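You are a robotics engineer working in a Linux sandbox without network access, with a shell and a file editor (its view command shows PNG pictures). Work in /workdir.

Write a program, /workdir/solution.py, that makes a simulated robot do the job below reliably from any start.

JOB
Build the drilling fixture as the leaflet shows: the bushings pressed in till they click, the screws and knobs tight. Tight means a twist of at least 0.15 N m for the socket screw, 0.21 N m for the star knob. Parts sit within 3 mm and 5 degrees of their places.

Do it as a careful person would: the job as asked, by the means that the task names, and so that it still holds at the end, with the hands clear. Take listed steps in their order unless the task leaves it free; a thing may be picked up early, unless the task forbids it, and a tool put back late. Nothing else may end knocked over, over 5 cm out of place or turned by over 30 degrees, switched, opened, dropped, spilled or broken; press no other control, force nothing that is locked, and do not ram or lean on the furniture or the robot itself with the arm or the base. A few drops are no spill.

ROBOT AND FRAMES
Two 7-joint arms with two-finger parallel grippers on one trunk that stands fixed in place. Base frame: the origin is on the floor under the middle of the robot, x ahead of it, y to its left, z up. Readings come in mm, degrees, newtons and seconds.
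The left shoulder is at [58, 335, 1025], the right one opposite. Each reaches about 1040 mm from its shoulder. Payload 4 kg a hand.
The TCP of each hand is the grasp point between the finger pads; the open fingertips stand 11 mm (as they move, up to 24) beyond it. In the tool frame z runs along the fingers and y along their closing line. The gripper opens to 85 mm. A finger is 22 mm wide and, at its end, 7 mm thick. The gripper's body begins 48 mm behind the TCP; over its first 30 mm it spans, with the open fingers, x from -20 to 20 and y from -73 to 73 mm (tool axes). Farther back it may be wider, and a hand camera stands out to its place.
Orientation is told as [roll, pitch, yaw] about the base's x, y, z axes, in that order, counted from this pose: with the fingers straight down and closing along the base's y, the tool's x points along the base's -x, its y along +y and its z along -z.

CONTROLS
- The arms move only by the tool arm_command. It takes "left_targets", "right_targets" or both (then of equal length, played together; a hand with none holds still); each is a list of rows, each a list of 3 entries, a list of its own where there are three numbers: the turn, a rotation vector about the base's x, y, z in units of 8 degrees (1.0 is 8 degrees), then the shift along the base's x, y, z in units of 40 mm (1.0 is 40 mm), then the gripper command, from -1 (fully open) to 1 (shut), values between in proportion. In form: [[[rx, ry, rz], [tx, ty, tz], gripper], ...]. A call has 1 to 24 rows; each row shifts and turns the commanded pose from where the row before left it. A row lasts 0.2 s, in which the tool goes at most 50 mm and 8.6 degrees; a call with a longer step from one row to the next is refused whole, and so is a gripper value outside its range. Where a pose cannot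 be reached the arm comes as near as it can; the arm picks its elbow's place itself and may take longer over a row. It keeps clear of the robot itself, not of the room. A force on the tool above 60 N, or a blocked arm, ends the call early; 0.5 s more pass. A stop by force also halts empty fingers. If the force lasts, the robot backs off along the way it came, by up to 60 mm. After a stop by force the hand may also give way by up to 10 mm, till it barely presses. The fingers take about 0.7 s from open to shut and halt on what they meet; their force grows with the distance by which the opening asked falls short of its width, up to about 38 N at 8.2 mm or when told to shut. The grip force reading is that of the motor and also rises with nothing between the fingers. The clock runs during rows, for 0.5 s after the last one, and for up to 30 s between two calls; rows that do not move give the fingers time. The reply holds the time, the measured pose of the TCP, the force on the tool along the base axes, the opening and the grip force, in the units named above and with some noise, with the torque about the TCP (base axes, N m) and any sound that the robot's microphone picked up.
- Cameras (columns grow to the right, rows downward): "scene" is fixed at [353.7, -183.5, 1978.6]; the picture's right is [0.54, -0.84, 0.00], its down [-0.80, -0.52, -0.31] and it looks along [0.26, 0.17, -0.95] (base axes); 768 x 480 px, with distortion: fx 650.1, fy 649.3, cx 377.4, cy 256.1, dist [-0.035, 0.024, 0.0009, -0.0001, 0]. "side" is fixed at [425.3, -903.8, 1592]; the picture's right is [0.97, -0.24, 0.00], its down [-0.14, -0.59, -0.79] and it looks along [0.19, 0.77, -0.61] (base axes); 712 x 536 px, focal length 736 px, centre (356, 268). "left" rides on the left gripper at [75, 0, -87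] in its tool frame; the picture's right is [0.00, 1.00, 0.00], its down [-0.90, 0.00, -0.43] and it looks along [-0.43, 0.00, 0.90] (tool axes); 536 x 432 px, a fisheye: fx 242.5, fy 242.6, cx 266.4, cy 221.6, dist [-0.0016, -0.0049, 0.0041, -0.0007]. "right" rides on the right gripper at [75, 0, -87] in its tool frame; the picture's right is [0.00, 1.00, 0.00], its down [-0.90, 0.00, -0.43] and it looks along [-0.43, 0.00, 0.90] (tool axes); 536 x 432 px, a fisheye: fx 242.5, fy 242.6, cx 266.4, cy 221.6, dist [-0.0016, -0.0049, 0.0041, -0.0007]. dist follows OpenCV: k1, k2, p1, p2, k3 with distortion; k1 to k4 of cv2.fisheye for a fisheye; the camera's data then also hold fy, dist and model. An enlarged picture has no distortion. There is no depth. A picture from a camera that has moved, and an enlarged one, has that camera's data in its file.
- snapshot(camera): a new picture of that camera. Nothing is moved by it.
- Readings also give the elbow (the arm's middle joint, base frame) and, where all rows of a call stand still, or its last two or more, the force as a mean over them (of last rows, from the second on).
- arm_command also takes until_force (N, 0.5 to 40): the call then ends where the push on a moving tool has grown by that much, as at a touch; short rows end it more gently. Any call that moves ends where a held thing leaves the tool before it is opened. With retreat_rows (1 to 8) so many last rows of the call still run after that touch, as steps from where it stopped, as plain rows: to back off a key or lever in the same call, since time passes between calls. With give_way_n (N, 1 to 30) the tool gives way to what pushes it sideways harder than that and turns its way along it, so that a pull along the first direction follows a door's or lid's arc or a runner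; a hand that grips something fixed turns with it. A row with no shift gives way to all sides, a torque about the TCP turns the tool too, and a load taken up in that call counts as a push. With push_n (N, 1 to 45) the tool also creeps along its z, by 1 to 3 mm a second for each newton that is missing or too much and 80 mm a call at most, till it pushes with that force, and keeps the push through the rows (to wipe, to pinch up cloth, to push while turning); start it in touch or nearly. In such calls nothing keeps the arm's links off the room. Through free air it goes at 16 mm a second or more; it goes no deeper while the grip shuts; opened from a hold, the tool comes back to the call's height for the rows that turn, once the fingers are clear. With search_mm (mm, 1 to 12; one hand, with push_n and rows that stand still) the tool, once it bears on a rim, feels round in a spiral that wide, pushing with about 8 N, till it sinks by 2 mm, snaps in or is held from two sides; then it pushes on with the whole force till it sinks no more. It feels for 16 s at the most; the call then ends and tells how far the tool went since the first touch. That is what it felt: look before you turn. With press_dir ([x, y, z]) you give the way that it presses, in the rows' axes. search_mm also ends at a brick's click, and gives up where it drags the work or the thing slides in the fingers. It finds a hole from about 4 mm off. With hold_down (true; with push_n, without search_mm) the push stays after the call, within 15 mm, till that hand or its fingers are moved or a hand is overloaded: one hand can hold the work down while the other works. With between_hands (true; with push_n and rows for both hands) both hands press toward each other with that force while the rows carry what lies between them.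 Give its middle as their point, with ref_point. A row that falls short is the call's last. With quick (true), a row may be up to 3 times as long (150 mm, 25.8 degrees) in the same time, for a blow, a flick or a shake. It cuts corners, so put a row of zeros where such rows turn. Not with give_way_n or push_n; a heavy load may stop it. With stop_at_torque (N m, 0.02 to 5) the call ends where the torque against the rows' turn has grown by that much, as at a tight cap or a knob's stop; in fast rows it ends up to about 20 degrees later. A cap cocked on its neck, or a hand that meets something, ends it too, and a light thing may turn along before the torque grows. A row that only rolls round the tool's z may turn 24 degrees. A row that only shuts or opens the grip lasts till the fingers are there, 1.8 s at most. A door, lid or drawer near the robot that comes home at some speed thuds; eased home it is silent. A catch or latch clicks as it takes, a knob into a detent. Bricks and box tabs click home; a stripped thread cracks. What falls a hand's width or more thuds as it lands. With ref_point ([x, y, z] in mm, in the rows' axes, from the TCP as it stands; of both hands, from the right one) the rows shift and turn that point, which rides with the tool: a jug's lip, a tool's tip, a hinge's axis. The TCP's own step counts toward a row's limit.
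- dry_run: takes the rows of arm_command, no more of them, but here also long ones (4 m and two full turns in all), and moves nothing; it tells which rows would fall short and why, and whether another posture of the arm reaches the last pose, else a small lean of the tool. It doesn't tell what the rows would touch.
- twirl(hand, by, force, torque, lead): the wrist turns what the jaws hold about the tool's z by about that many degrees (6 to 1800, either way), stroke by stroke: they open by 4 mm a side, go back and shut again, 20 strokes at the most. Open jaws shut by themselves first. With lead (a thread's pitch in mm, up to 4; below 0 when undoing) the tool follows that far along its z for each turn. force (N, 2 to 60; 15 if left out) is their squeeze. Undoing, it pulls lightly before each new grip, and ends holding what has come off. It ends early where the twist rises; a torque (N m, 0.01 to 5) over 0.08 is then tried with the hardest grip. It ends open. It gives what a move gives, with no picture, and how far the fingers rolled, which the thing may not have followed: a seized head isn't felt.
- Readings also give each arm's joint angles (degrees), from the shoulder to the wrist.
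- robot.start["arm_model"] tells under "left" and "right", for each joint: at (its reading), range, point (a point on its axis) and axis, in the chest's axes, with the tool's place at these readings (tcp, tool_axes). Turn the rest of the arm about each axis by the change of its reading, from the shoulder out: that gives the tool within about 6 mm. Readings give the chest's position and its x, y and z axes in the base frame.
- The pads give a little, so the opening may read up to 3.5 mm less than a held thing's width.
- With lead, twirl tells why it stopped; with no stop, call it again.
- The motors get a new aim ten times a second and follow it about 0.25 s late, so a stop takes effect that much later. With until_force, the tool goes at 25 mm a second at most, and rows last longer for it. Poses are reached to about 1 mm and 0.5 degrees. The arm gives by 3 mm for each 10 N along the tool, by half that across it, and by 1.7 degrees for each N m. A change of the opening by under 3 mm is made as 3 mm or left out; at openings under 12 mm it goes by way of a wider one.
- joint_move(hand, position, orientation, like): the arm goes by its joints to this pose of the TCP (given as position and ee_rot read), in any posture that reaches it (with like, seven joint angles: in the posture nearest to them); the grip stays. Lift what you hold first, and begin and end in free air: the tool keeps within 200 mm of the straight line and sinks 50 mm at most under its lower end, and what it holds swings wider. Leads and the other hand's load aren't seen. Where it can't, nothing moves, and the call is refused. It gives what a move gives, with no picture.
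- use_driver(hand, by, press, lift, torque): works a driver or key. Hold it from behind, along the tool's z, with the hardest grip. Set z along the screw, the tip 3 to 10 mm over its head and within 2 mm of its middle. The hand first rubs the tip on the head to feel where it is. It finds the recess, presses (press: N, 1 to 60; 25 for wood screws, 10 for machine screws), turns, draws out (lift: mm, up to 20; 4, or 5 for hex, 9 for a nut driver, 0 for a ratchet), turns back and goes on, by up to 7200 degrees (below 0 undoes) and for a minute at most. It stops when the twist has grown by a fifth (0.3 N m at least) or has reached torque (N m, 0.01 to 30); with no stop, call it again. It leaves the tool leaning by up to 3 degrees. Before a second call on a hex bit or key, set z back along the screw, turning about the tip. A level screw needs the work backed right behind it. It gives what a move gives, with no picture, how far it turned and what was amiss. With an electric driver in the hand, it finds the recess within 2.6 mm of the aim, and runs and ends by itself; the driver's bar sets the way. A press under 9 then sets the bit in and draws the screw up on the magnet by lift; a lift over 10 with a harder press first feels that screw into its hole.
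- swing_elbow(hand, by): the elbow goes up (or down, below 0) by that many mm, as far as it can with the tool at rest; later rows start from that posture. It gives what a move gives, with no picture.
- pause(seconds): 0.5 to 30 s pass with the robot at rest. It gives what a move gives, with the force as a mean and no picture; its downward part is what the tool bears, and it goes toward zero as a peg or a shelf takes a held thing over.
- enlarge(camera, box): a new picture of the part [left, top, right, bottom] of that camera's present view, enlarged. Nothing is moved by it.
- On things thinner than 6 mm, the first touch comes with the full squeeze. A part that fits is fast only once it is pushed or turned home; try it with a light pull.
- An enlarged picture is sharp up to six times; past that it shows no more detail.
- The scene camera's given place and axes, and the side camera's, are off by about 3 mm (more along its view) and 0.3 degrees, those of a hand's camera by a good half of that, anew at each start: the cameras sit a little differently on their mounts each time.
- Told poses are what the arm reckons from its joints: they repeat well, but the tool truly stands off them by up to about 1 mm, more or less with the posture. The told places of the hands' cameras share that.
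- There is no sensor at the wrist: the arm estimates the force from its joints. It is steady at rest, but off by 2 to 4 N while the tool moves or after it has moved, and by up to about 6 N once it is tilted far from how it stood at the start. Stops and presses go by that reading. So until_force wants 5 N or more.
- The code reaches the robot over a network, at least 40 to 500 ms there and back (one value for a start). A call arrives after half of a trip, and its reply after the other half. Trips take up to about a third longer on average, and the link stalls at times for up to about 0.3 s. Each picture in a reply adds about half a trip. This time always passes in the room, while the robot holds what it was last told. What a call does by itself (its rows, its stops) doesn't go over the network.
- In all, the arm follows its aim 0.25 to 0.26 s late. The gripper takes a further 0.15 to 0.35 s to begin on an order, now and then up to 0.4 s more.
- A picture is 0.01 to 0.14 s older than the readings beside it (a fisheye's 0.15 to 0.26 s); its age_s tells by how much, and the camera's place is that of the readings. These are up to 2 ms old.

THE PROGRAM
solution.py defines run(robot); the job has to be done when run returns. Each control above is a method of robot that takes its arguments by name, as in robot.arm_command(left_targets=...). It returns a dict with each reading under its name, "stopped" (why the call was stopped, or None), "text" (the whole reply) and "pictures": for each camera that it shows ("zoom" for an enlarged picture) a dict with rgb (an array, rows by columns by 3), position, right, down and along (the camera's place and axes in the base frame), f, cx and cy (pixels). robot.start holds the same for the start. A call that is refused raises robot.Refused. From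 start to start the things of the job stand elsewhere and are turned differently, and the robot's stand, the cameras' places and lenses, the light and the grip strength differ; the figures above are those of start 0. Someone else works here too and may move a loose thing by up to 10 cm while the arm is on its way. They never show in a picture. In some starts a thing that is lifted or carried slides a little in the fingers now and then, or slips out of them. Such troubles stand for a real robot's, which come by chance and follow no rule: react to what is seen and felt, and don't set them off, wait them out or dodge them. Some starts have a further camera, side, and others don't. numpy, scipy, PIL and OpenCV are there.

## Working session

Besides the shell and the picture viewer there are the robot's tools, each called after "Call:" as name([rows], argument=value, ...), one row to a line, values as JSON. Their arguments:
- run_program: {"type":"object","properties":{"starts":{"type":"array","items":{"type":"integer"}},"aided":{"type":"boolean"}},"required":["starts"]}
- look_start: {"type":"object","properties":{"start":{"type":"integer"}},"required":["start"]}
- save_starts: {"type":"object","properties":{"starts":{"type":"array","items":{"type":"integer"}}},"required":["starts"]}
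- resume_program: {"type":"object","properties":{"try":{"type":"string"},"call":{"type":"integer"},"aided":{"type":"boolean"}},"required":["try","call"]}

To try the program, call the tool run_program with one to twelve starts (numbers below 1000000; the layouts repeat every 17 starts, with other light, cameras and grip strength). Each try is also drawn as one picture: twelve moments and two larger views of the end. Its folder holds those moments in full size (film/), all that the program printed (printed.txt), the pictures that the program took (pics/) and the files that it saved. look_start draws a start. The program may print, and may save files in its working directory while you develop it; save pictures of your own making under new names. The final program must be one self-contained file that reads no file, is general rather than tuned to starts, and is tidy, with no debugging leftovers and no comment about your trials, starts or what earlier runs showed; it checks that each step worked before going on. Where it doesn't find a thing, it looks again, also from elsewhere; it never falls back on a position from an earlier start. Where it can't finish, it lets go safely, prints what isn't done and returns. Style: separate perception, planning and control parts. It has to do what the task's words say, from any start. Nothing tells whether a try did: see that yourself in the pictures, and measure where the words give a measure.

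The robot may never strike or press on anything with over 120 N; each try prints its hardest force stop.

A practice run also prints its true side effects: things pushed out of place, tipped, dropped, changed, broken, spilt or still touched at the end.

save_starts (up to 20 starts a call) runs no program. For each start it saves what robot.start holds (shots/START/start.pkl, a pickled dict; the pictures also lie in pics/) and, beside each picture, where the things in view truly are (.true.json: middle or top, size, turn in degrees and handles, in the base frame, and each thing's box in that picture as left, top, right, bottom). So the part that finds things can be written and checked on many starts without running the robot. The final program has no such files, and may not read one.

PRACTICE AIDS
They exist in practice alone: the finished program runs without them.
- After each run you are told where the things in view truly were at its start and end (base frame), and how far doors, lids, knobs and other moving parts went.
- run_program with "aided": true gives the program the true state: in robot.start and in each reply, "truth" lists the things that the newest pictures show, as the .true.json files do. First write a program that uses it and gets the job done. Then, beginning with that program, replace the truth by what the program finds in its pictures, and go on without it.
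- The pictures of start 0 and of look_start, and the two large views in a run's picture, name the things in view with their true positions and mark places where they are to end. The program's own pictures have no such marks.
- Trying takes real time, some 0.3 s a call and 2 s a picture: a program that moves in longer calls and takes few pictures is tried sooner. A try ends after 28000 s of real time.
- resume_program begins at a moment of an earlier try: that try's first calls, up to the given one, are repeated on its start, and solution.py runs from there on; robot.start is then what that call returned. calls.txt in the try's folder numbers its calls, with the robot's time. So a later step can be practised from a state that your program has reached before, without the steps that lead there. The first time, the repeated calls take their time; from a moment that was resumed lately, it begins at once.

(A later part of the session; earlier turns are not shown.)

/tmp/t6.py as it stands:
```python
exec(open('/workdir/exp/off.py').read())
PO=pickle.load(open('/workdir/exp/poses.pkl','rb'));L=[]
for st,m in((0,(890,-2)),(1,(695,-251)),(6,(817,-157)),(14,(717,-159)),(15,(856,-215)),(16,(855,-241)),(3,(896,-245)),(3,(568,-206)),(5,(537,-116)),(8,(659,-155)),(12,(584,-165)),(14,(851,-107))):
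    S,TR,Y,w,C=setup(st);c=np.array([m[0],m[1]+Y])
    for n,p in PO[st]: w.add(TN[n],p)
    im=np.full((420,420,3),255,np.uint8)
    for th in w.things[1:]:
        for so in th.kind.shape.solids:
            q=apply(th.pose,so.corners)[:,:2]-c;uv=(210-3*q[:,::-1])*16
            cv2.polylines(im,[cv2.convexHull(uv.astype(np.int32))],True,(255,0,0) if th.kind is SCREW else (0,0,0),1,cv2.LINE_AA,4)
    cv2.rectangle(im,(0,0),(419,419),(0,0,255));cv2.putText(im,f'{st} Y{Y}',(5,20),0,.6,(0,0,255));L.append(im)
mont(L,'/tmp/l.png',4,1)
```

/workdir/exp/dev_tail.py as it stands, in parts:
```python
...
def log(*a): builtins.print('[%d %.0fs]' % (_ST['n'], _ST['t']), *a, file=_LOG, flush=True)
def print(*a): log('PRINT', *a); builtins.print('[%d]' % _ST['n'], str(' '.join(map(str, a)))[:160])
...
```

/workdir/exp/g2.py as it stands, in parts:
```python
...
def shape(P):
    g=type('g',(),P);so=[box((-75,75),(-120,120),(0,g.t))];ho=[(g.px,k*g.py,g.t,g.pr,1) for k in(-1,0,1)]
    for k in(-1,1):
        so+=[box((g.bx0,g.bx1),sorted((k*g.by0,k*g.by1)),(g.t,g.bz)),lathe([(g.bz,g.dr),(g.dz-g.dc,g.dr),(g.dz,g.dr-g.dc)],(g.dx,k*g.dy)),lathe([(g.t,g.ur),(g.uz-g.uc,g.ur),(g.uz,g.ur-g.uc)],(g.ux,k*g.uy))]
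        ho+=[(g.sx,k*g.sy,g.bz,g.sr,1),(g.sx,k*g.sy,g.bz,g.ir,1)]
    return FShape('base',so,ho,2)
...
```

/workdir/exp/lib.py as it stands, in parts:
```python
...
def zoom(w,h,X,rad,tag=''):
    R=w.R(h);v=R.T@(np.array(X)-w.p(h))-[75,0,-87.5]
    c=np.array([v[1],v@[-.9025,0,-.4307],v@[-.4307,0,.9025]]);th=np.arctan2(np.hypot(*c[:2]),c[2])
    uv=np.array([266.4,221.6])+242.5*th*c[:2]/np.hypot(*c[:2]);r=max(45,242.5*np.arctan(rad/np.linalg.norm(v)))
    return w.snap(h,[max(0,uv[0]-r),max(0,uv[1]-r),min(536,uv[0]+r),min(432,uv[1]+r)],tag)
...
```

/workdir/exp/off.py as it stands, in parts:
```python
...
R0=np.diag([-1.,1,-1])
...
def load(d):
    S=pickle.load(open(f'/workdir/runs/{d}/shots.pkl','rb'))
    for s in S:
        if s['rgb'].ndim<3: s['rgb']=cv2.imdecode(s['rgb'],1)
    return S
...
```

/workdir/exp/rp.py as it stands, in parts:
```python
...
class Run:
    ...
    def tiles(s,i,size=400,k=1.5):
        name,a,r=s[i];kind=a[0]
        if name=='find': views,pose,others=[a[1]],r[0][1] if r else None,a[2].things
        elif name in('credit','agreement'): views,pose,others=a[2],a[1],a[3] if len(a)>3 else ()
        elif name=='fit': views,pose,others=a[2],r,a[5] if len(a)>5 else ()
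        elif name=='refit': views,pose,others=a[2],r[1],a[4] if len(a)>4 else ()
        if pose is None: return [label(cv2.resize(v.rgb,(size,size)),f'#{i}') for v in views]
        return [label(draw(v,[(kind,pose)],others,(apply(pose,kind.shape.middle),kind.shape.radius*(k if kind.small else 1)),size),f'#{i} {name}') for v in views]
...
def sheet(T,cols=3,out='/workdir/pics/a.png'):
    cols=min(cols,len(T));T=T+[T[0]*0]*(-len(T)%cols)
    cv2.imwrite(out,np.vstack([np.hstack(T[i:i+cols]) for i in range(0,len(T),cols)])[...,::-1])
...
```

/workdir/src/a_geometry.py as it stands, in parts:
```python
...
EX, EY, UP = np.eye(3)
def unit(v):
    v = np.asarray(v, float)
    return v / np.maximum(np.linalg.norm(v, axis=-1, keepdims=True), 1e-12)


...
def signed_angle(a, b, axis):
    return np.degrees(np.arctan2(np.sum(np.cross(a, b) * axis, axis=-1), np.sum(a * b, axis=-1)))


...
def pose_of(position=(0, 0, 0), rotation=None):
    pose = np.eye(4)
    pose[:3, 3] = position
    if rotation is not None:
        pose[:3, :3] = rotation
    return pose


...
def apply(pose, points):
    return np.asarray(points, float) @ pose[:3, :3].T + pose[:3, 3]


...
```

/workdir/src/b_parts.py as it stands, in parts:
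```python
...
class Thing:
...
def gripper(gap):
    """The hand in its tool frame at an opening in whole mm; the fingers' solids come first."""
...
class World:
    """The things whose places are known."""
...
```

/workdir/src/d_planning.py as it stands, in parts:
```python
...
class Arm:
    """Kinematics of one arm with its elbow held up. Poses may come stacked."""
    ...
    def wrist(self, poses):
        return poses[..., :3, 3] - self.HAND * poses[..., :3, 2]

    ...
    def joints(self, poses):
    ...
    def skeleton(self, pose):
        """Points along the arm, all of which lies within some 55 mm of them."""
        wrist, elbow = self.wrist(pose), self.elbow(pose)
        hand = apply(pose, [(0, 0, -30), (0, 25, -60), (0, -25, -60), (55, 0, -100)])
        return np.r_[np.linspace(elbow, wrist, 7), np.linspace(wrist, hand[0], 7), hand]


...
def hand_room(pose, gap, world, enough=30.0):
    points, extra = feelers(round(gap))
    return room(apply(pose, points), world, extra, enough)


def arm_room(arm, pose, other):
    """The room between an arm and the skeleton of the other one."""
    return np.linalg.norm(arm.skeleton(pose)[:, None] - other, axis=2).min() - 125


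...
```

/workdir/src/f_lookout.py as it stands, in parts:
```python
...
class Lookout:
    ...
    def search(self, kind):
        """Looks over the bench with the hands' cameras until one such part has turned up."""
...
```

```bash
cd /workdir; export OMP_NUM_THREADS=1; cat > /tmp/b.py <<'E'
exec(open('/workdir/exp/rp.py').read())
R=Run('015_start6');R1=Run('015_start1');R2=Run('015_start14')
sheet(R1.tiles(308,400,2.4)[:1]+R.tiles(224,400,2.4)[:1]+R.tiles(269,400,2.4)[:1]+R2.tiles(653,400)[:1]+R2.tiles(664,400))
E
python3 /tmp/b.py
```

```text
(no output)
```

View /workdir/pics/a.png

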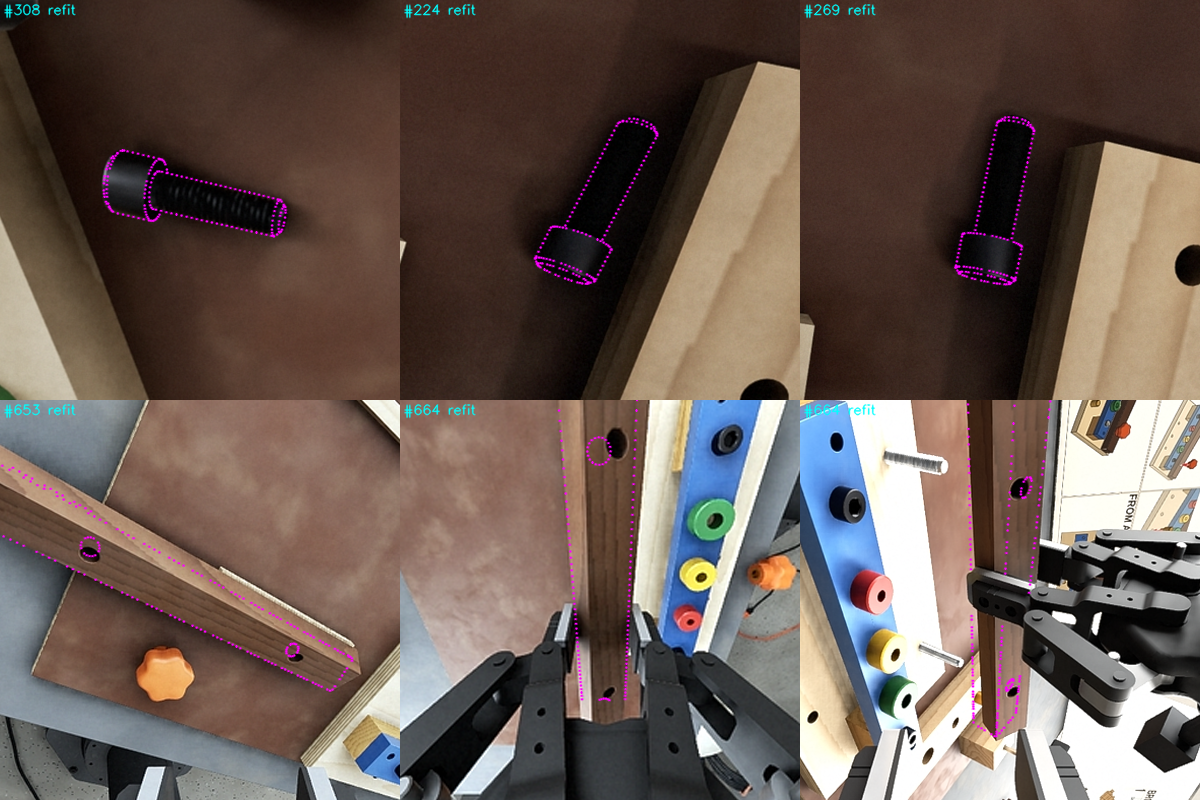

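```bash
cd /workdir; W=165 ./L 015_start14 820 1035 a | grep -E "refit fence|plan_tr|PRINT|uf[0-9]|>> (insert|lay)|fit base" | cut -c1-165 | head -64
```

```text
[824] . arm_c l 6 uf8 [716.5, 232.5, 803.9] [0.0, 0.2, -179.7] F [0.0, -1.7, -1.5] g 36.8 q [ -6 68 -44 49 42 75 -27] 
[832] . arm_c l 9 uf8 [715.9, 231.9, 787.2] [0.1, 0.1, 179.9] F [-1.0, 0.5, -2.4] g 36.8 q [ -6 69 -43 49 42 74 -27] 
[834] >> insert left fence
[841] #580 fit base [627.9 50. 750.1] t0.0 y0.4 d[0.45 0.47 0.73] a0.1
[842] #582 fit base [626.8 48.6 749.4] t0.1 y0.4 d[-0.71 -0.96 0.04] a0.2
[844] #584 refit fence 0.80 [677.8 52.3 823.6] t1.9 y1.2 d[-0.65 2.54 0.74] a1.8
[858] #585 refit fence 0.81 [677.7 52.2 823.7] t2.0 y1.2 d[-0.09 0.08 0.07] a0.1
[872] #586 refit fence 0.81 [677.7 52.2 823.7] t2.1 y1.2 d[-0. 0.11 0.02] a0.1
[886] #587 refit fence 0.79 [677.8 52.3 823.7] t2.1 y1.2 d[ 0.13 -0.05 -0. ] a0.1
[900] #588 refit fence 0.78 [678. 52.2 823.6] t2.3 y1.1 d[ 0.13 -0.02 -0.17] a0.2
[911] PRINT Setback: the fence does not keep still in the fingers.
[915] >> lay_down left
[919] . arm_c l 7 uf8 [648.1, 332.7, 801.2] [2.4, -4.7, -90.5] F [1.2, -2.0, -3.0] g 28.0 q [ -16 53 -27 76 20 54 -102] 
[920] . arm_c l 8 uf8 [649.0, 332.6, 786.7] [2.2, -4.2, -90.0] F [1.9, -0.4, -1.5] g 28.0 q [ -16 55 -26 76 21 52 -102] 
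[926] #592 refit base 0.79 [627.3 49.2 749.3] t0.0 y0.5 d[-0.19 -0.34 0. ] a0.0
[927] #593 refit base 0.79 [627.3 49.2 749.3] t0.0 y0.5 d[-0.19 -0.34 0. ] a0.0
[1000] #642 plan_transfer fence left c0.5 fit=1 exact=1 w28.0/37.0 pick [643.9 314.1 787.1] t180.0 y-90.3 put [677.5 49.9 798.6] t180.0 y-89.6
[1010] #653 refit fence 0.63 [638.9 330.5 744.7] t9.0 y179.8 d[-4.96 0.03 -6.22] a4.8
[1010] #654 plan_transfer fence left c1.5 fit=1 exact=1 w28.0/37.0 pick [644. 350.5 776.7] t171.0 y-90.2 put [677.3 69.9 800.6] t180.0 y-89.6
[1016] . arm_c l 6 uf8 [644.0, 350.4, 794.1] [8.9, 0.3, 89.7] F [0.7, -0.4, -1.1] g 37.1 q [-23 70 -59 59 52 84 65] 
[1021] . arm_c l 9 uf8 [643.6, 350.3, 776.7] [9.0, -0.3, 89.7] F [-1.3, -1.5, -1.7] g 37.1 q [-23 71 -58 60 53 82 64] 
[1023] >> insert left fence
[1030] #660 fit base [629.9 51.1 752.6] t0.1 y0.4 d[2.43 1.59 3.32] a0.1
[1031] #662 fit base [626.8 48.6 749.3] t0.1 y0.3 d[-0.72 -0.97 -0.07] a0.2
[1033] #664 refit fence 0.36 [678.5 52.8 832.1] t5.0 y-178.5 d[0.92 3.02 9.06] a5.4
[1033] PRINT Setback: the fence cannot be made out in the fingers.
```

```bash
cd /workdir; W=175 ./L 015_start14 834 856 a | head -26; export OMP_NUM_THREADS=1; cat > /tmp/b.py <<'E'
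exec(open('/workdir/exp/rp.py').read())
R2=Run('015_start14')
sheet(R2.tiles(585,600),2)
E
python3 /tmp/b.py; W=130 ./L 015_start14 926 1010 | grep -E "find|>>" | head -30
```

```text
[834] . arm_c l 8 [715.7, 231.9, 832.6] [0.1, 0.1, 179.9] F [-0.6, -1.2, -4.4] g 28.0 q [ -5 66 -44 47 40 78 -26] 
[834] >> insert left fence
[836] . arm_c l 13 [677.7, 49.9, 853.5] [0.0, -0.1, 90.8] F [1.3, -2.1, -2.8] g 28.0 q [ 11 70 -55 38 50 87 47] 
[838] . arm_c r 24 [478.5, -74.8, 953.2] [42.9, 0.3, -117.5] F [1.2, 0.2, 1.9] g 33.6 q [ 29 34 -40 106 70 74 -41] 
[839] . arm_c r 8 [531.4, 102.0, 908.6] [56.5, -9.4, -110.9] F [2.4, -0.9, 2.6] g 33.6 q [87 61 44 72 24 57 -2] 
[841] #580 fit base [627.9 50. 750.1] t0.0 y0.4 d[0.45 0.47 0.73] a0.1
[841] #581 agreement base 0.75
[842] #582 fit base [626.8 48.6 749.4] t0.1 y0.4 d[-0.71 -0.96 0.04] a0.2
[842] #583 agreement base 0.88
[842] >> measure_load left
[844] #584 refit fence 0.80 [677.8 52.3 823.6] t1.9 y1.2 d[-0.65 2.54 0.74] a1.8
[845] . arm_c l 1 [677.3, 50.8, 853.1] [0.0, -0.1, 90.9] F [1.3, -0.9, -3.2] g 28.0 q [ 11 70 -55 39 50 87 47] {'left hand out of reach, approached as far as the arm can': 'ro
[846] . arm_c l 2 [677.3, 50.8, 853.1] [0.0, -0.1, 90.9] F [1.2, -0.8, -3.3] g 28.0 q [ 11 70 -55 39 50 87 47] {'left hand out of reach, approached as far as the arm can': 'ro
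[847] . arm_c l 2 [677.3, 50.8, 853.1] [0.0, -0.1, 90.9] F [1.3, -0.8, -3.4] g 28.0 q [ 11 70 -55 39 50 87 47] {'left hand out of reach, approached as far as the arm can': 'ro
[848] . arm_c l 2 [677.3, 50.8, 853.1] [0.0, -0.1, 90.9] F [1.2, -0.8, -3.3] g 28.0 q [ 11 70 -55 39 50 87 47] {'left hand out of reach, approached as far as the arm can': 'ro
[849] . arm_c l 2 [677.3, 50.8, 853.1] [0.0, -0.1, 90.9] F [1.4, -0.8, -3.3] g 28.0 q [ 11 70 -55 39 50 87 47] {'left hand out of reach, approached as far as the arm can': 'ro
[850] . arm_c l 2 [677.3, 50.8, 853.1] [0.0, -0.1, 90.9] F [1.3, -0.8, -3.4] g 28.0 q [ 11 70 -55 39 50 87 47] {'left hand out of reach, approached as far as the arm can': 'ro
[851] . arm_c l 2 [677.3, 50.8, 853.1] [0.0, -0.1, 90.9] F [1.3, -0.9, -3.3] g 28.0 q [ 11 70 -55 39 50 87 47] {'left hand out of reach, approached as far as the arm can': 'ro
[852] . arm_c l 2 [677.3, 50.8, 853.1] [0.0, -0.1, 90.9] F [1.2, -0.9, -3.4] g 28.0 q [ 11 70 -55 39 50 87 47] {'left hand out of reach, approached as far as the arm can': 'ro
[853] . arm_c l 2 [677.3, 50.8, 853.1] [0.0, -0.1, 90.9] F [1.3, -0.9, -3.3] g 28.0 q [ 11 70 -55 39 50 87 47] {'left hand out of reach, approached as far as the arm can': 'ro
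[854] . arm_c l 2 [677.3, 50.8, 853.1] [0.0, -0.1, 90.9] F [1.2, -0.9, -3.3] g 28.0 q [ 11 70 -55 39 50 87 47] {'left hand out of reach, approached as far as the arm can': 'ro
[855] . arm_c l 2 [677.3, 50.7, 853.1] [0.0, -0.1, 90.9] F [1.4, -0.8, -3.4] g 28.0 q [ 11 70 -55 39 50 87 47] {'left hand out of reach, approached as far as the arm can': 'ro
[855] >> measure_load left
[926] >> advance fence
[926] >> review
[940] #600 find fence [0.4 0.39 0.38] [642.9 325.8 756.4] t5.0 y177.6
[940] #601 find fence [0.36 0.28 0.26] [618.4 190. 765.7] t4.0 y163.1
[940] #602 find fence [0.44 0.37 0.37] [557.2 1.6 767.3] t0.1 y0.3
[940] #603 find fence [0.44 0.44 0.4 ] [640.2 325.6 756.3] t5.5 y179.1
[940] #605 find fence [0.42 0.41 0.39] [645.8 348.2 754. ] t5.5 y-1.1
[940] #606 find fence [0.35 0.34 0.33] [ 557.8 -173.4 749.5] t0.0 y0.7
[940] #607 find fence [0.48 0.47 0.35] [640.6 328.4 755.7] t5.5 y-0.8
[940] #609 find fence [0.37 0.13 0.09] [756.2 379.2 749.5] t0.0 y90.0
[941] #610 find fence [0.43 0.42 0.38] [640.4 325.5 756.3] t5.5 y178.9
[942] #611 find fence [0.38 0.38 0.28] [557.4 -4.8 767.3] t0.2 y-179.9
[943] #612 find fence [0.47 0.46 0.31] [640.5 328.1 756. ] t5.0 y179.1
[944] #613 find fence [0.42 0.37 0.35] [640.7 323.1 756.5] t0.0 y177.8
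[944] >> search fence
[949] #615 find fence [0.59 0.53 0.52] [642.8 269.3 760.9] t4.0 y178.8
[950] #616 find fence [0.43 0.38 0.36] [639. 286.4 749.5] t0.0 y178.2
[951] #617 find fence [0.51 0.49 0.43] [639.5 324.1 756.1] t5.1 y178.5
[968] #625 find fence [0.52 0.52 0.45] [641. 325.3 755.4] t5.0 y179.3
[969] #626 find fence [0.5 0.5 0.47] [641. 325.2 755.9] t5.0 y179.3
[970] #627 find fence [0.44 0.42 0.41] [640. 292.4 756.4] t0.0 y177.8
[985] #633 find fence [0.35 0.23 0.19] [865.9 262.3 749.5] t0.0 y0.0
[986] #634 find fence [0.35 0.35 0.04] [865.8 262.2 749.5] t0.0 y-180.0
[999] #640 find fence [0.63 0.62 0.48] [641.5 328.6 755.6] t5.5 y-0.8
[1000] #641 find fence [0.7 0.68 0.68] [643.9 314.1 756.6] t0.0 y179.7
[1000] >> fetch fence
[1002] >> measure fence left
[1010] #646 find fence [0.45 0.42 0.42] [648. 302.7 756.4] t0.0 y-0.1
```

View /workdir/pics/a.png

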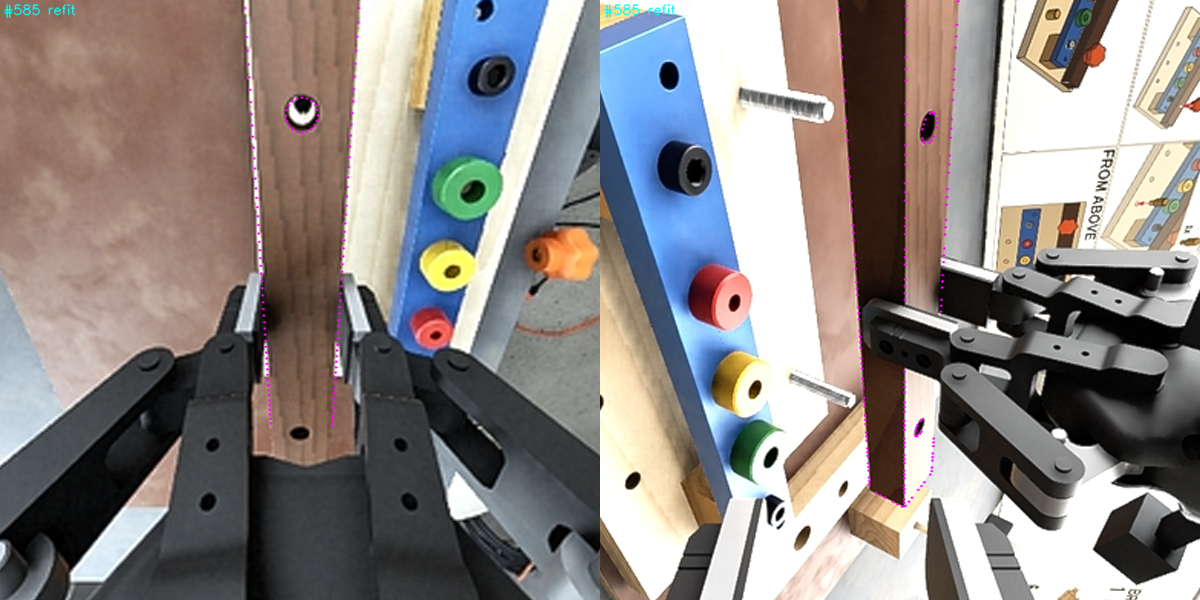

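```bash
cd /workdir; grep -h "out of reach" runs/01[0-5]*/log.txt | sed -E 's/.*\{(.*out of reach.*)/\1/' | sed -E 's/[0-9.]+/N/g' | sort | uniq -c; grep -c "out of reach" runs/015*/log.txt; grep -h DRY runs/01[0-5]*/log.txt | cut -c1-250 | awk 'NR<=40' | sed -E 's/row [0-9, ]+\(/(/' | cut -c1-230 | uniq -f2; python3 - <<'E'
import pickle
s=pickle.load(open('/workdir/shots/0/start.pkl','rb'))
print(s.keys()); print(s['arm_model']['left'])
E
```

```text
     55 'left hand out of reach, approached as far as the arm can': 'row N (row N: the arm would meet the other arm; short by N mm and N degrees)'}
runs/015_start0/log.txt:0
runs/015_start1/log.txt:0
runs/015_start10/log.txt:0
runs/015_start11/log.txt:0
runs/015_start13/log.txt:0
runs/015_start14/log.txt:55
runs/015_start2/log.txt:0
runs/015_start4/log.txt:0
runs/015_start6/log.txt:0
runs/015_start7/log.txt:0
[588 1455s]   DRY {'right hand would fall short': '(row 2: joint 7 at its end (1 is at the shoulder); short by 1.0 mm and 13.0 degrees; another posture of the arm reaches the last pose)'}
[177 400s]   DRY {'right hand would fall short': '(row 4: joint 6 at its end (1 is at the shoulder); short by 32.0 mm and 2.0 degrees; no clear posture reaches the last pose from here)'}
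[233 487s]   DRY {'right hand would fall short': '(row 3: joint 6 at its end (1 is at the shoulder); short by 8.0 mm and 0.0 degrees; no clear posture reaches the last pose from here)'}
[480 894s]   DRY {'right hand would fall short': '(row 3: joint 6 at its end (1 is at the shoulder); short by 8.0 mm and 0.0 degrees; no clear posture reaches the last pose from here; it does with the tool turned by [0
dict_keys(['stopped', 'text', 't', 'left_position', 'left_ee_rot', 'left_contact_force', 'left_torque', 'left_finger_gap', 'left_finger_force', 'left_joint angles', 'left_elbow', 'right_position', 'right_ee_rot', 'right_contact_force', 'right_torque', 'right_finger_gap', 'right_finger_force', 'right_joint angles', 'right_elbow', 'chest position', 'chest axes', 'pictures', 'arm_model'])
{'at': [-25.14, 39.4, -71.19, 86.24, 37.47, 81.18, 132.16], 'range': [[-175.0, 175.0], [-126.0, 126.0], [-175.0, 175.0], [2.0, 145.0], [-175.0, 175.0], [-117.0, 117.0], [-175.0, 175.0]], 'point': [[60.0, 330.0, -128.4], [57.7, 334.9, 0.0], [175.9, 397.4, 162.6], [293.4, 450.3, 328.9], [428.5, 293.9, 300.8], [498.7, 216.3, 284.5], [498.6, 216.2, 117.1]], 'axis': [[0.0, 0.0, -1.0], [-0.4249, 0.9052, 0.0], [0.5746, 0.2697, 0.7727], [0.5251, 0.6027, -0.6009], [0.6641, -0.7317, -0.1536], [0.7405, 0.672, 0.0003], [0.0001, 0.0003, -1.0]], 'slides': [False, False, False, False, False, False, False], 'tcp': [498.6, 216.3, -25.0], 'tool_axes': [[-1.0, -0.0012, -0.0001], [-0.0012, 1.0, 0.0003], [0.0001, 0.0003, -1.0]]}
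```

```bash
cd /workdir; export OMP_NUM_THREADS=1; cat > /tmp/b.py <<'E'
exec(open('/workdir/exp/rp.py').read())
import re
def tp(p,r): return pose_of(p,Rotation.from_euler('xyz',r,degrees=True).as_matrix()@R0)
A={n:Arm(n,[0,0,1024.7]) for n in('left','right')}
def elbow(arm,q):
    az=np.radians(-arm.side*q[0]);po=np.radians(q[1]);return arm.shoulder+421*np.array([np.sin(po)*np.cos(az),np.sin(po)*np.sin(az),np.cos(po)])
L=tp([677.3,50.8,853.1],[0,-.1,90.9]);Rr=tp([531.4,102,908.6],[56.5,-9.4,-110.9])
for n,p,q in(('left',L,[11,70]),('right',Rr,[87,61])): print(n,'elbow',elbow(A[n],q),'model',A[n].elbow(p),'wrist',A[n].wrist(p),A[n].joints(p))
def sk(n,p,q): return np.r_[np.linspace(A[n].shoulder,elbow(A[n],q),10),np.linspace(elbow(A[n],q),A[n].wrist(p),10),np.linspace(A[n].wrist(p),p[:3,3],10),apply(p,[(80,0,-100)])]
a,b=sk('left',L,[11,70]),sk('right',Rr,[87,61]);D=np.linalg.norm(a[:,None]-b,axis=2);i,j=np.unravel_index(D.argmin(),D.shape);print(D.min(),i,j,a[i],b[j],arm_room(A['right'],Rr,A['left'].skeleton(L)))
print(D[:20,:20].min(),D[20:,:20].min(),D[:20,20:].min())
print('hand-hand',hand_room(Rr,34,World([Thing(gripper(28),L)]),200))
# how far real elbows swing from the model
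rows=[]
for f in glob.glob('/workdir/runs/015*/log.txt'):
    for l in open(f):
        m=re.search(r'\. arm_c ([lr]) \d+ +(\{.*?\} )?\[([^]]*)\] \[([^]]*)\].* q \[([^]]*)\]',l)
        if m:
            arm=A['left' if m[1]=='l' else 'right'];p=tp(eval(m[3]),eval(m[4]));q=np.array(m[5].split(),float)
            ln=unit(arm.wrist(p)-arm.shoulder);e=elbow(arm,q)-arm.shoulder;e-=ln*(e@ln);u=UP-ln*ln[2]
            rows.append((arm.side*signed_angle(u,e,-ln),*q[4:],*arm.joints(p)[4:]))
rows=np.array(rows);print('swing',np.percentile(rows[:,0],[0,1,10,50,90,99,100]));print('dq6',np.percentile(rows[:,2]-rows[:,5],[0,1,10,50,90,99,100]),'q6',np.percentile(rows[:,2],[0,1,10,50,90,99,100]),'q7',np.percentile(rows[:,3],[0,1,10,50,90,99,100]))
E
python3 /tmp/b.py; W=150 ./L 015_start1 400 441 a | grep "arm_c r"
```

```text
left elbow [ 448.34  254.51 1168.69] model [ 410.87  206.33 1221.77] wrist [ 677.31   50.26 1162.6 ] [ 19.41  62.09 -16.8   40.18  15.16  79.2   58.72]
right elbow [  79.27   37.71 1228.8 ] model [ 248.64  -33.16 1256.09] wrist [ 300.25  220.13 1077.13] [ 57.56  56.66 -18.11  70.81  72.94  82.82 -25.8 ]
76.09686081960649 6 19 [ 318.89  279.68 1120.69] [ 300.25  220.13 1077.13] 32.05318081609812
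76.09686081960649 413.84717007121543 76.09686081960649
hand-hand 37.555993175294134
swing [-61.65 -31.7   -9.13  12.31  55.04  71.31  92.13]
dq6 [-171.57  -14.27   -2.51   -0.11   10.7    35.65   74.88] q6 [-90. -32.  33.  69.  84.  96. 101.] q7 [-176. -131.  -73.   -2.   60.   92.  118.]
[400] . arm_c r 1 [591.9, -256.9, 778.7] [0.2, -34.3, -89.8] F [-0.1, -0.7, -0.3] g 12.9 q [ 18 59 -12 75 44 71 40] 
[401] . arm_c r 8 [592.1, -256.9, 823.7] [0.2, -34.3, -89.8] F [-1.1, -1.3, -1.3] g 12.9 q [ 18 55 -13 74 42 75 43] 
[403] . arm_c r 21 [685.5, -237.8, 859.6] [-0.3, 50.3, -165.0] F [-0.7, 0.1, -0.4] g 12.9 q [ 22 42 25 117 37 -35 -37] 
[412] . arm_c r 1 [683.3, -234.7, 856.6] [4.8, 47.5, -161.2] F [-1.2, -1.4, -1.8] g 12.9 q [ 26 42 28 116 38 -30 -38] 
[413] . arm_c r 2 [683.1, -235.4, 847.8] [4.6, 47.6, -161.3] F [-0.1, -1.5, -0.4] g 12.9 q [ 26 43 28 116 36 -31 -37] 
[417] . arm_c r 1 [683.2, -235.4, 847.6] [4.5, 48.6, -161.5] F [-0.9, -1.2, 0.9] g 12.9 q [ 26 44 28 117 35 -34 -36] 
[418] . arm_c r 1 [682.4, -235.1, 847.4] [4.8, 47.9, -161.2] F [-0.1, -0.4, 1.4] g 12.9 q [ 26 43 28 116 36 -32 -36] 
[419] . arm_c r 1 [683.5, -235.5, 847.7] [4.4, 48.5, -161.5] F [0.3, -1.0, 0.4] g 12.9 q [ 26 44 28 117 35 -33 -36] 
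[420] . arm_c r 1 [682.3, -234.9, 847.0] [4.1, 48.0, -161.2] F [-0.7, 0.9, 0.1] g 12.9 q [ 25 43 28 116 37 -33 -37] 
[421] . arm_c r 1 [683.3, -235.9, 847.9] [5.1, 48.3, -161.0] F [-0.4, -1.0, -0.8] g 12.9 q [ 26 44 28 117 35 -33 -36] 
[422] . arm_c r 1 [683.6, -234.8, 848.1] [4.4, 48.5, -161.5] F [-0.6, -1.4, -0.8] g 12.9 q [ 26 44 28 117 35 -33 -36] 
[423] . arm_c r 1 [682.8, -234.5, 846.9] [4.8, 47.8, -161.2] F [-1.1, -0.5, -0.5] g 12.9 q [ 26 43 28 116 36 -32 -36] 
[424] . arm_c r 1 [682.5, -236.0, 848.2] [4.4, 48.5, -161.5] F [-0.8, -0.9, -0.6] g 12.9 q [ 26 44 28 117 35 -33 -36] 
[425] . arm_c r 1 [683.7, -235.8, 847.3] [4.4, 48.5, -161.5] F [-1.7, -0.6, 0.8] g 12.9 q [ 26 44 28 117 35 -33 -36] 
[426] . arm_c r 1 [682.5, -234.6, 848.0] [4.8, 47.8, -161.2] F [-1.6, -0.1, -0.6] g 12.9 q [ 26 43 28 116 36 -32 -36] 
[427] . arm_c r 1 [683.1, -236.5, 846.6] [4.6, 48.3, -161.0] F [-0.8, 0.9, -0.5] g 12.9 q [ 25 44 28 117 36 -33 -36] 
[431] . arm_c r 12 uf11 [683.1, -235.3, 828.7] [4.6, 48.3, -161.0] F [-1.7, 2.2, -0.9] g 12.9 q [ 26 46 28 117 33 -36 -34] 
[432] . arm_c r 1 [683.2, -235.3, 829.0] [4.6, 48.3, -161.0] F [-1.6, 2.2, -0.7] g 21.4 q [ 26 46 28 117 33 -36 -34] 
[433] . arm_c r 7 [682.8, -236.2, 859.5] [4.6, 48.3, -161.0] F [-1.0, -1.4, 0.7] g 21.4 q [ 25 42 27 116 37 -31 -36] 
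[441] . arm_c r 24 [320.7, -599.9, 1080.3] [-0.1, 0.2, 133.7] F [-0.7, -0.6, -1.4] g 21.4 q [ 6 14 66 92 168 -82 -165] 
```

```bash
cd /workdir; cat exp/t5.py; echo ------; cat exp/t6.py | head -30; python3 - <<'E'
import pickle,json
P=pickle.load(open('/workdir/exp/poses.pkl','rb'));print(P.keys());k=list(P)[0];print(type(P[k]),len(P[k]),P[k][0])
print(json.load(open('/workdir/shots/11/pics/000_scene.true.json'))) if 0 else None
E
ls shots/11 shots/11/pics; tail -3 runs/015_start{0,2,11,13}/log.txt | cut -c1-140; cat runs/015_start0/printed.txt
```

```text
exec(open('/workdir/exp/off.py').read())
from multiprocessing import Pool
PO=pickle.load(open('/workdir/exp/poses.pkl','rb'))
arms=[Arm(n,(0,0,1024.7)) for n in('left','right')]
def one(st):
    S,TR,Y,w,C=setup(st);out=[]
    for n,p in PO[st]: w.add(TN[n],p)
    def do(th,seat,keep=()):
        o=''
        for i in range(4):
            t=time.time();tr=plan_transfer(th,seat and seat.pose(w.the(BASE).pose,seat.release),w,arms,keep)
            if tr.arm is None: o+=' FAIL';break
            o+=' [%s c%.1f l%.0f/%.0f w%.0f %.0fs]'%(tr.arm.name[0]+('' if tr.grasp.exact else ' ROUGH%.1f'%tr.grasp.cost),tr.cost,angle_between(tr.pick[:3,2],-UP),angle_between(tr.put[:3,2],-UP),tr.grasp.width,time.time()-t)
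            th.pose=tr.put@inverse(tr.grasp.tool)
            if tr.fitting or not seat: break
        return o
    for seat in SEATS:
        if seat is BUSHING_SEATS[0]:
            B=w.the(BASE).pose;keep=[Thing(BASE,shifted(B,(-90,0,0)))]
            for th in w.things:
                if th.kind in PARTS and not th.built_in and room(apply(th.pose,th.kind.shape.points),World(keep))<10: out.append(f'{st} clear {th.kind.name}'+do(th,None,keep))
            w.move_base(keep[0].pose)
        th=max(w.loose(seat.kind),key=lambda t:t.pose[1,3]);m=th.middle.round()-(0,Y,0)
        o=do(th,seat)
        if o.count('[')>1 or 'FAIL' in o or seat.kind is SCREW or float(o.split(' c')[1].split()[0])>3: out.append(f'{st} {seat.name} {m}'+o)
        th.pose=seat.pose(w.the(BASE).pose,seat.rest if seat.kind is SCREW else 0);th.built_in=True
    return out
with Pool(2) as P:
    for o in P.imap(one,[int(a) for a in sys.argv[1:]] or STARTS): print('\n'.join(o),flush=True)
------
exec(open('exp/rp.py').read())
# residual per face of the base model, and camera error per view
rows={}
for d,Y in (('011_start2',-100),('011_start4',-150),('011_start11',-150),('010_start9',-150)):
    R=Run(d);Bt=pose_of([725,Y,749])
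    ids=[i for i,r in enumerate(R.rec[:37]) if r[0]=='fit' and r[2][4]==16]
    for i in ids:
        _,a,r=R[i];v=a[2][0]
        p=fit(BASE,r,[v],spread(8,2,2),4)
        E=inverse(v.camera)@Bt@inverse(p)@v.camera
        H=v.hands[0 if i in ids[:4] else 1].pose; ET=inverse(H)@Bt@inverse(p)@H
        print(d,i,P(p),'%.2f'%agreement(BASE,p,[v]),'cam err in tool',apply(ET,CAMERA_IN_TOOL)-CAMERA_IN_TOOL,turn_vector(ET[:3,:3]),'world',(v.camera@E-v.camera)[:3,3],turn_vector((Bt@inverse(p))[:3,:3]))
        o=Outline(BASE,p,v,(),4000);off,cl=o.edges_nearby(2.5*v.scale);G=o.gradients(p,p[:3,3])[:,:3]
        for q,f,c,g in zip(o.local,off[:,0],cl[:,0],G):
            k=np.flatnonzero((BASE.shape.points==q).all(1))[0]
            if c>.5: rows.setdefault(BASE.shape.owner[k],[]).append((q,g/length(g),f/length(g),BASE.shape.faces[k]))
for ow,L in sorted(rows.items()):
    q,g,f,F=map(np.array,zip(*L))
    if ow in(0,1,4):
        N=np.r_[np.eye(3),-np.eye(3)];A=((F@N.T).max(1)>.9)*(g@N.T)
    else: A=np.c_[g,np.ones(len(g))]
    x=least_squares(lambda x:np.r_[A@x-f,.05*x],np.zeros(A.shape[1]),loss='cauchy',f_scale=.2).x
    print(ow,len(L),x,np.median(abs(A@x-f)))
dict_keys([0, 1, 3, 5, 6, 7, 8, 10, 12, 14, 15, 16])
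<class 'list'> 10 ('bushing bridge', array([[-9.97879036e-01, -6.50936726e-02,  4.92537261e-04,
         5.49269212e+02],
       [ 6.50936178e-02, -9.97879153e-01, -1.26540690e-04,
         4.79921217e+01],
       [ 4.99729664e-04, -9.42112696e-05,  9.99999871e-01,
         7.49111656e+02],
       [ 0.00000000e+00,  0.00000000e+00,  0.00000000e+00,
         1.00000000e+00]]))
shots/11:
pics
start.pkl

shots/11/pics:
000_left.json
000_left.png
000_left.true.json
000_right.json
000_right.png
000_right.true.json
000_scene.json
000_scene.png
000_scene.true.json
000_side.json
000_side.png
000_side.true.jsontail: option used in invalid context -- 3
```

```bash
cd /workdir; W=235 ./L 015_start10 368 432 a | grep -vE "agreement|fit base|refit base|>> seated" | sed -E 's/ q \[[^]]*\]//' | head -64
```

```text
[370] #287 refit socket screw 0.93 [634.5 -71.2 803.4] t0.2 y-160.3 d[-0.01 0.05 -5.97] a9.7
[370] SEATED left screw [-0. 0.1 -0.9] t0.2 y-160.2
[370] STATE
[370] >> tighten right screw
[371] . arm_c r 1 [636.2, -70.8, 868.5] [0.1, -0.1, -155.8] F [-0.7, 0.0, 1.6] g 22.4 
[373] . arm_c r 7 [633.0, -230.5, 870.1] [0.1, 0.1, -169.9] F [-1.0, -1.0, 0.5] g 22.4 
[376] #291 refit socket screw 0.58 [ 634.2 -231.5 811.3] t0.1 y-164.2 d[0. 0. 0.98] a0.1
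[376] SEATED right screw [0. 0. 7.7] t0.0 y-164.1
[377] . arm_c r 1 [634.7, -231.3, 862.4] [0.0, -0.2, -164.5] F [-0.6, -0.5, 1.4] g 22.4 
[378] . arm_c r 4 uf8 [634.4, -231.9, 845.9] [0.0, -0.1, -164.1] F [-1.0, -1.1, 2.2] g 22.4 
[379] . arm_c r 1 [634.4, -232.0, 845.9] [0.0, -0.1, -164.1] F [-1.0, -1.1, 2.3] g 22.4 
[380] . arm_c r 1 [633.7, -230.9, 845.8] [0.0, -0.1, -164.1] F [-0.7, -1.1, 2.1] g 22.4 
[381] . arm_c r 1 [634.1, -231.6, 846.1] [-0.2, 0.6, -164.6] F [-0.6, -1.3, 1.5] g 22.4 
[382] . arm_c r 5 uf8 [634.1, -231.9, 837.3] [0.0, -0.1, -164.1] F [-0.6, -1.8, 1.2] g 22.4 
[383] . twirl r 0 [635.2, -231.6, 835.6] [0.3, -0.5, 5.3] F [-0.5, -1.4, 1.0] g 18.4 {'fingers rolled': '910.0', 'strokes': '6'}
[384] . twirl r 0 [635.8, -231.1, 833.4] [0.1, -0.1, 4.6] F [-1.8, -0.6, 1.2] g 18.4 {'fingers rolled': '900.0', 'strokes': '6'}
[385] . twirl r 0 [637.6, -232.0, 836.4] [-0.3, 0.5, -175.5] F [-0.8, -0.9, 1.9] g 0.0 STOP the grip shut on nothing {'fingers rolled': '0.0', 'strokes': '0'}
[385] PRINT Setback: the turning was stopped: the grip shut on nothing.
[385] >> let_go
[386] . arm_c r 8 [637.6, -232.0, 881.8] [-0.3, 0.5, -175.5] F [-0.6, -0.9, 1.0] g 22.1 
[388] . arm_c r 22 [320.2, -599.8, 1079.6] [-0.2, -0.2, 133.8] F [-1.2, -0.4, 1.2] g 22.1 
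[390] STATE
[390] >> tighten right screw
[391] . arm_c r 1 [320.5, -599.4, 1079.4] [0.0, -0.3, 133.9] F [-1.2, -0.1, 1.2] g 22.1 
[393] . arm_c r 22 [635.7, -231.6, 869.8] [-0.1, 0.1, -170.1] F [-1.2, -0.6, 1.3] g 22.1 
[396] #297 refit socket screw 0.89 [ 634.1 -231.6 804.4] t0.2 y-159.6 d[ 0. 0.03 -6.68] a4.6
[396] SEATED right screw [0. 0.1 0.7] t0.1 y-159.5
[397] . arm_c r 2 [634.0, -231.7, 855.1] [-0.1, 0.1, -159.9] F [-1.2, -0.8, 1.0] g 22.1 
[398] . arm_c r 4 uf8 [634.7, -231.7, 839.6] [0.0, 0.0, -159.3] F [-1.1, -0.7, 2.0] g 22.1 
[399] . arm_c r 1 [633.5, -231.1, 839.6] [-0.1, 0.1, -159.8] F [-1.4, -1.3, 1.8] g 22.1 
[400] . arm_c r 1 [634.5, -231.2, 838.3] [0.4, -0.2, -159.8] F [-0.8, -1.4, 2.4] g 22.1 
[401] . arm_c r 1 [634.4, -232.6, 840.0] [0.0, 0.1, -159.3] F [-0.6, -0.6, 2.0] g 22.1 
[402] . arm_c r 1 [633.7, -231.2, 838.7] [0.0, 0.1, -159.8] F [-1.1, -0.8, 2.2] g 22.1 
[403] . arm_c r 1 [633.2, -231.3, 839.7] [0.0, 0.1, -159.8] F [-1.4, -0.9, 2.1] g 22.1 
[404] . arm_c r 1 [634.6, -231.5, 838.4] [0.0, 0.0, -159.3] F [-0.9, -0.8, 2.7] g 22.1 
[405] . arm_c r 1 [634.3, -231.5, 839.7] [0.0, 0.0, -159.8] F [-0.6, -1.2, 2.3] g 22.1 
[406] . arm_c r 5 uf8 [634.0, -232.5, 830.2] [-0.1, 0.0, -159.8] F [-0.9, -0.4, 1.5] g 22.1 
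[407] . twirl r 0 [635.4, -230.8, 831.3] [0.1, 0.3, 0.5] F [-2.6, -1.0, 1.9] g 20.4 {'fingers rolled': '740.0', 'strokes': '6'}
[408] . twirl r 0 [634.2, -231.2, 832.1] [-0.1, 0.2, 1.3] F [-1.2, -0.3, 1.5] g 19.7 {'fingers rolled': '720.0', 'strokes': '5'}
[409] . twirl r 0 [636.2, -231.8, 834.9] [0.5, -0.3, -178.5] F [0.0, -1.5, 1.9] g 0.0 STOP the grip shut on nothing {'fingers rolled': '0.0', 'strokes': '0'}
[409] PRINT Setback: the turning was stopped: the grip shut on nothing.
[409] >> let_go
[410] . arm_c r 8 [635.3, -231.5, 880.0] [0.5, -0.3, -178.5] F [-0.5, -0.4, -0.3] g 22.1 
[412] . arm_c r 22 [320.7, -601.2, 1079.7] [-0.1, -0.3, 133.9] F [-1.8, -1.7, 0.9] g 22.1 
[414] STATE
[414] >> tighten right screw
[415] . arm_c r 1 [321.1, -600.7, 1079.4] [0.0, -0.3, 134.0] F [-1.9, -1.1, 0.9] g 22.1 
[417] . arm_c r 22 [633.4, -231.2, 870.5] [-0.2, 0.3, -170.5] F [-1.6, -2.4, 2.7] g 22.1 
[420] #303 refit socket screw 0.88 [ 633.4 -232.1 803.3] t0.2 y-156.6 d[-0.01 0.03 -0.76] a3.0
[420] SEATED right screw [-0. 0. -0.2] t0.1 y-156.3
[421] . arm_c r 3 [633.7, -232.2, 854.4] [0.3, 0.0, -156.2] F [-2.2, -0.8, 1.5] g 22.1 
[422] . arm_c r 4 uf8 [633.7, -232.2, 838.3] [0.3, 0.0, -156.8] F [-2.7, -1.0, 2.3] g 22.1 
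[423] . arm_c r 1 [633.7, -232.4, 838.4] [-0.4, -0.1, -156.8] F [-2.7, -0.8, 2.2] g 22.1 
[424] . arm_c r 5 uf8 [632.6, -231.6, 829.2] [0.3, 0.0, -156.8] F [-1.2, -1.1, 1.7] g 22.1 
[425] . twirl r 0 [634.2, -230.5, 831.1] [0.3, -0.1, 3.4] F [-2.6, -1.2, 2.0] g 20.7 {'fingers rolled': '740.0', 'strokes': '5'}
[426] . twirl r 0 [632.7, -231.4, 831.6] [-0.3, -0.2, 114.4] F [-2.5, -1.8, 1.5] g 18.7 {'fingers rolled': '429.0', 'strokes': '8'}
[427] . twirl r 0 [632.5, -231.3, 831.8] [-0.5, -0.5, 94.0] F [-0.3, -0.8, 1.5] g 18.7 {'fingers rolled': '200.0', 'strokes': '3'}
[428] . arm_c r 1 [632.5, -231.3, 831.9] [-0.5, -0.5, 94.0] F [-0.4, -0.7, 1.7] g 13.3 
[429] . arm_c r 3 [632.6, -231.3, 831.9] [-0.1, -0.7, 88.1] F [-0.3, -1.7, 0.2] g 13.3 
[430] . arm_c r 1 [632.6, -231.3, 831.9] [-0.1, -0.7, 88.1] F [-0.6, -1.7, 0.2] g 22.1 
[430] TWIST 0.13
[431] . arm_c r 1 [632.6, -231.3, 831.9] [-0.1, -0.7, 88.1] F [-0.6, -1.5, 0.2] g 13.3 
[432] . arm_c r 3 [632.5, -231.7, 832.0] [-0.1, -0.6, 81.9] F [-2.5, -4.1, 1.1] g 13.3 
```

```bash
cd /workdir; n=$(grep -n "press stop pin" runs/015_start10/log.txt | tail -1 | cut -d: -f1); tail -n +$n runs/015_start10/log.txt | grep -E "refit base|'until_force': 22|g 3[12]\.|g 4[45]\.|PRINT" | sed -E "s/ T \[[^]]*\]//; s/ q \[[^]]*\]//; s/ +/ /g" | grep -v "\[3[12][0-9]\.[0-9], " | uniq -f4 | cut -c1-140 | head -32; grep -m2 solve_mount runs/015_start10/log.txt | cut -c1-170; grep "refit base" runs/015_start10/log.txt | head -3 | cut -c1-120; python3 - <<'E'
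import cv2,glob,collections
c=collections.Counter(cv2.imread(f).shape[:2] for f in glob.glob('/workdir/runs/015_start0/pics/*zoom.png'));print(c)
E
```

```text
[1036 3108s] #630 refit base 0.90 [ 653.5 -151. 749.4] t0.0 y-1.5 d[0.35 1.02 0. ] a0.0 (0.0s)
[1043 3126s] . arm_c r 1 [634.0, -152.2, 815.9] [0.4, 0.0, -91.7] F [0.6, -2.5, 2.8] g 32.0 
[1044 3131s] . arm_c r 15 {'until_force': 22} [699.4, -149.5, 815.7] [-0.7, -0.2, -90.1] F [-9.6, -4.3, 5.9] g 32.0 
[1045 3133s] . arm_c r 1 [699.5, -149.5, 815.5] [-0.8, -0.2, -90.1] F [-2.3, -3.1, 2.1] g 44.9 
[1046 3136s] . arm_c r 8 [703.9, -150.1, 860.4] [-0.4, 0.1, -90.0] F [-1.5, -2.0, 3.1] g 44.9 
[1048 3142s] . arm_c r 24 [362.0, -551.0, 1055.2] [-0.2, 0.0, 152.4] F [-2.0, -1.9, 2.8] g 44.9 
[1051 3146s] #633 refit base 0.88 [ 718.9 -148.2 748.8] t0.0 y-0.2 d[1.73 0.8 0. ] a0.3 (0.0s)
[1064 3173s] . arm_c r 1 [699.5, -147.3, 814.0] [-0.2, 0.2, -90.4] F [-0.8, -1.9, 2.6] g 32.0 
[1065 3175s] . arm_c r 2 {'until_force': 22} [701.0, -148.1, 814.1] [-0.4, 0.2, -90.2] F [-5.4, -0.9, 3.6] g 32.0 
[1066 3177s] . arm_c r 1 [701.0, -148.2, 814.0] [-0.4, 0.3, -90.1] F [-2.7, -2.8, 2.7] g 44.9 
[1067 3180s] . arm_c r 8 [703.3, -150.5, 860.2] [-0.4, 0.3, -90.1] F [-3.0, -3.3, 1.2] g 44.9 
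[1069 3186s] . arm_c r 24 [363.0, -550.0, 1054.5] [-0.1, 0.2, 152.1] F [-2.8, -2.7, 1.7] g 44.9 
[1072 3190s] #636 refit base 0.91 [ 720.4 -148.8 748.8] t0.0 y-0.2 d[0.16 0.07 0. ] a0.1 (0.0s)
[1081 3213s] . arm_c r 1 [700.9, -148.4, 814.5] [-0.2, 0.2, -90.0] F [0.5, -2.4, 3.2] g 32.0 
[1082 3215s] . arm_c r 1 {'until_force': 22} [701.0, -148.4, 814.5] [-0.3, 0.1, -90.1] F [-7.6, -1.4, 3.7] g 32.0 
[1083 3217s] . arm_c r 1 [700.9, -148.4, 814.2] [-0.4, 0.0, -90.1] F [-2.2, -3.0, 3.1] g 44.9 
[1084 3220s] . arm_c r 8 [703.9, -150.9, 861.0] [-0.3, 0.0, -90.5] F [-2.3, -2.7, 1.4] g 44.9 
[1086 3227s] . arm_c r 24 [362.9, -549.1, 1055.4] [0.1, -0.2, 152.4] F [-2.0, -2.0, 1.5] g 44.9 
[1089 3230s] #639 refit base 0.90 [ 720.3 -148.9 748.8] t0.0 y-0.1 d[0.13 0.17 0. ] a0.0 (0.0s)
[1101 3257s] . arm_c r 1 [700.9, -149.3, 814.5] [-0.1, 0.4, -90.3] F [-4.1, -1.7, 2.8] g 32.0 
[1102 3259s] . arm_c r 1 {'until_force': 22} [701.1, -149.3, 814.4] [-0.4, 0.3, -90.2] F [-8.6, -1.6, 3.1] g 32.0 
[1103 3261s] . arm_c r 1 [701.4, -149.3, 814.3] [-0.5, 0.2, -90.1] F [-3.2, -2.3, 2.3] g 44.9 
[1104 3264s] . arm_c r 8 [704.3, -151.1, 860.5] [-0.3, 0.2, -90.1] F [-3.2, -4.4, 1.2] g 44.9 
[1106 3271s] . arm_c r 24 [363.0, -549.2, 1054.9] [0.1, -0.1, 152.1] F [-2.6, -1.8, 2.8] g 44.9 
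[1109 3274s] #642 refit base 0.89 [ 720.8 -148.9 748.6] t0.0 y-0.2 d[0.77 0.25 0. ] a0.1 (0.0s)
[1121 3300s] . arm_c r 1 [701.1, -149.0, 814.9] [0.0, 0.4, -90.0] F [-0.5, -2.6, 2.5] g 32.0 
[1122 3301s] . arm_c r 1 {'until_force': 22} [700.9, -149.0, 814.9] [-0.1, 0.2, -90.0] F [-7.2, -3.4, 5.3] g 32.0 
[1123 3304s] . arm_c r 1 [700.9, -149.0, 814.9] [-0.2, 0.2, -90.1] F [-2.5, -3.3, 2.5] g 44.9 
[1124 3306s] . arm_c r 8 [703.3, -150.9, 860.3] [-0.1, 0.2, -90.1] F [-1.8, -2.7, 2.8] g 44.9 
[1126 3313s] . arm_c r 24 [362.5, -549.7, 1054.6] [-0.5, -0.3, 151.8] F [-2.5, -3.0, 1.7] g 44.9 
[1129 3316s] #645 refit base 0.90 [ 720.4 -149. 748.6] t0.0 y-0.1 d[0.7 0.35 0. ] a0.1 (0.0s)
[1143 3345s] . arm_c r 1 [700.7, -149.1, 813.6] [0.5, 0.4, -89.8] F [0.7, -3.6, 3.1] g 32.0 
[27 77s]   #22 solve_mount [ 0.02 -0.42  5.09] [0.04 0.02 0.01] base [ 724.7 -150.   749.6] t0.0 y-0.2 (0.0s)
[47 117s]   #36 solve_mount [-0.33  0.63  1.71] [-0.01  0.   -0.  ] base [ 723.8 -151.4  749.5] t0.0 y-0.1 (0.0s)
[55 134s]   #40 refit base 0.96 [ 724.2 -150.7  749.6] t0.0 y-0.2 d[ 0.   -0.02  0.  ] a0.0 (0.0s)
[155 401s]   #158 refit base 0.97 [ 724.3 -150.7  749.6] t0.0 y-0.2 d[ 0.09 -0.    0.  ] a0.0 (0.0s)
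[226 537s]   #204 refit base 0.97 [ 724.3 -150.7  749.6] t0.0 y-0.2 d[ 0.08 -0.01  0.  ] a0.0 (0.0s)
Counter({(480, 768): 17, (536, 536): 8})
```

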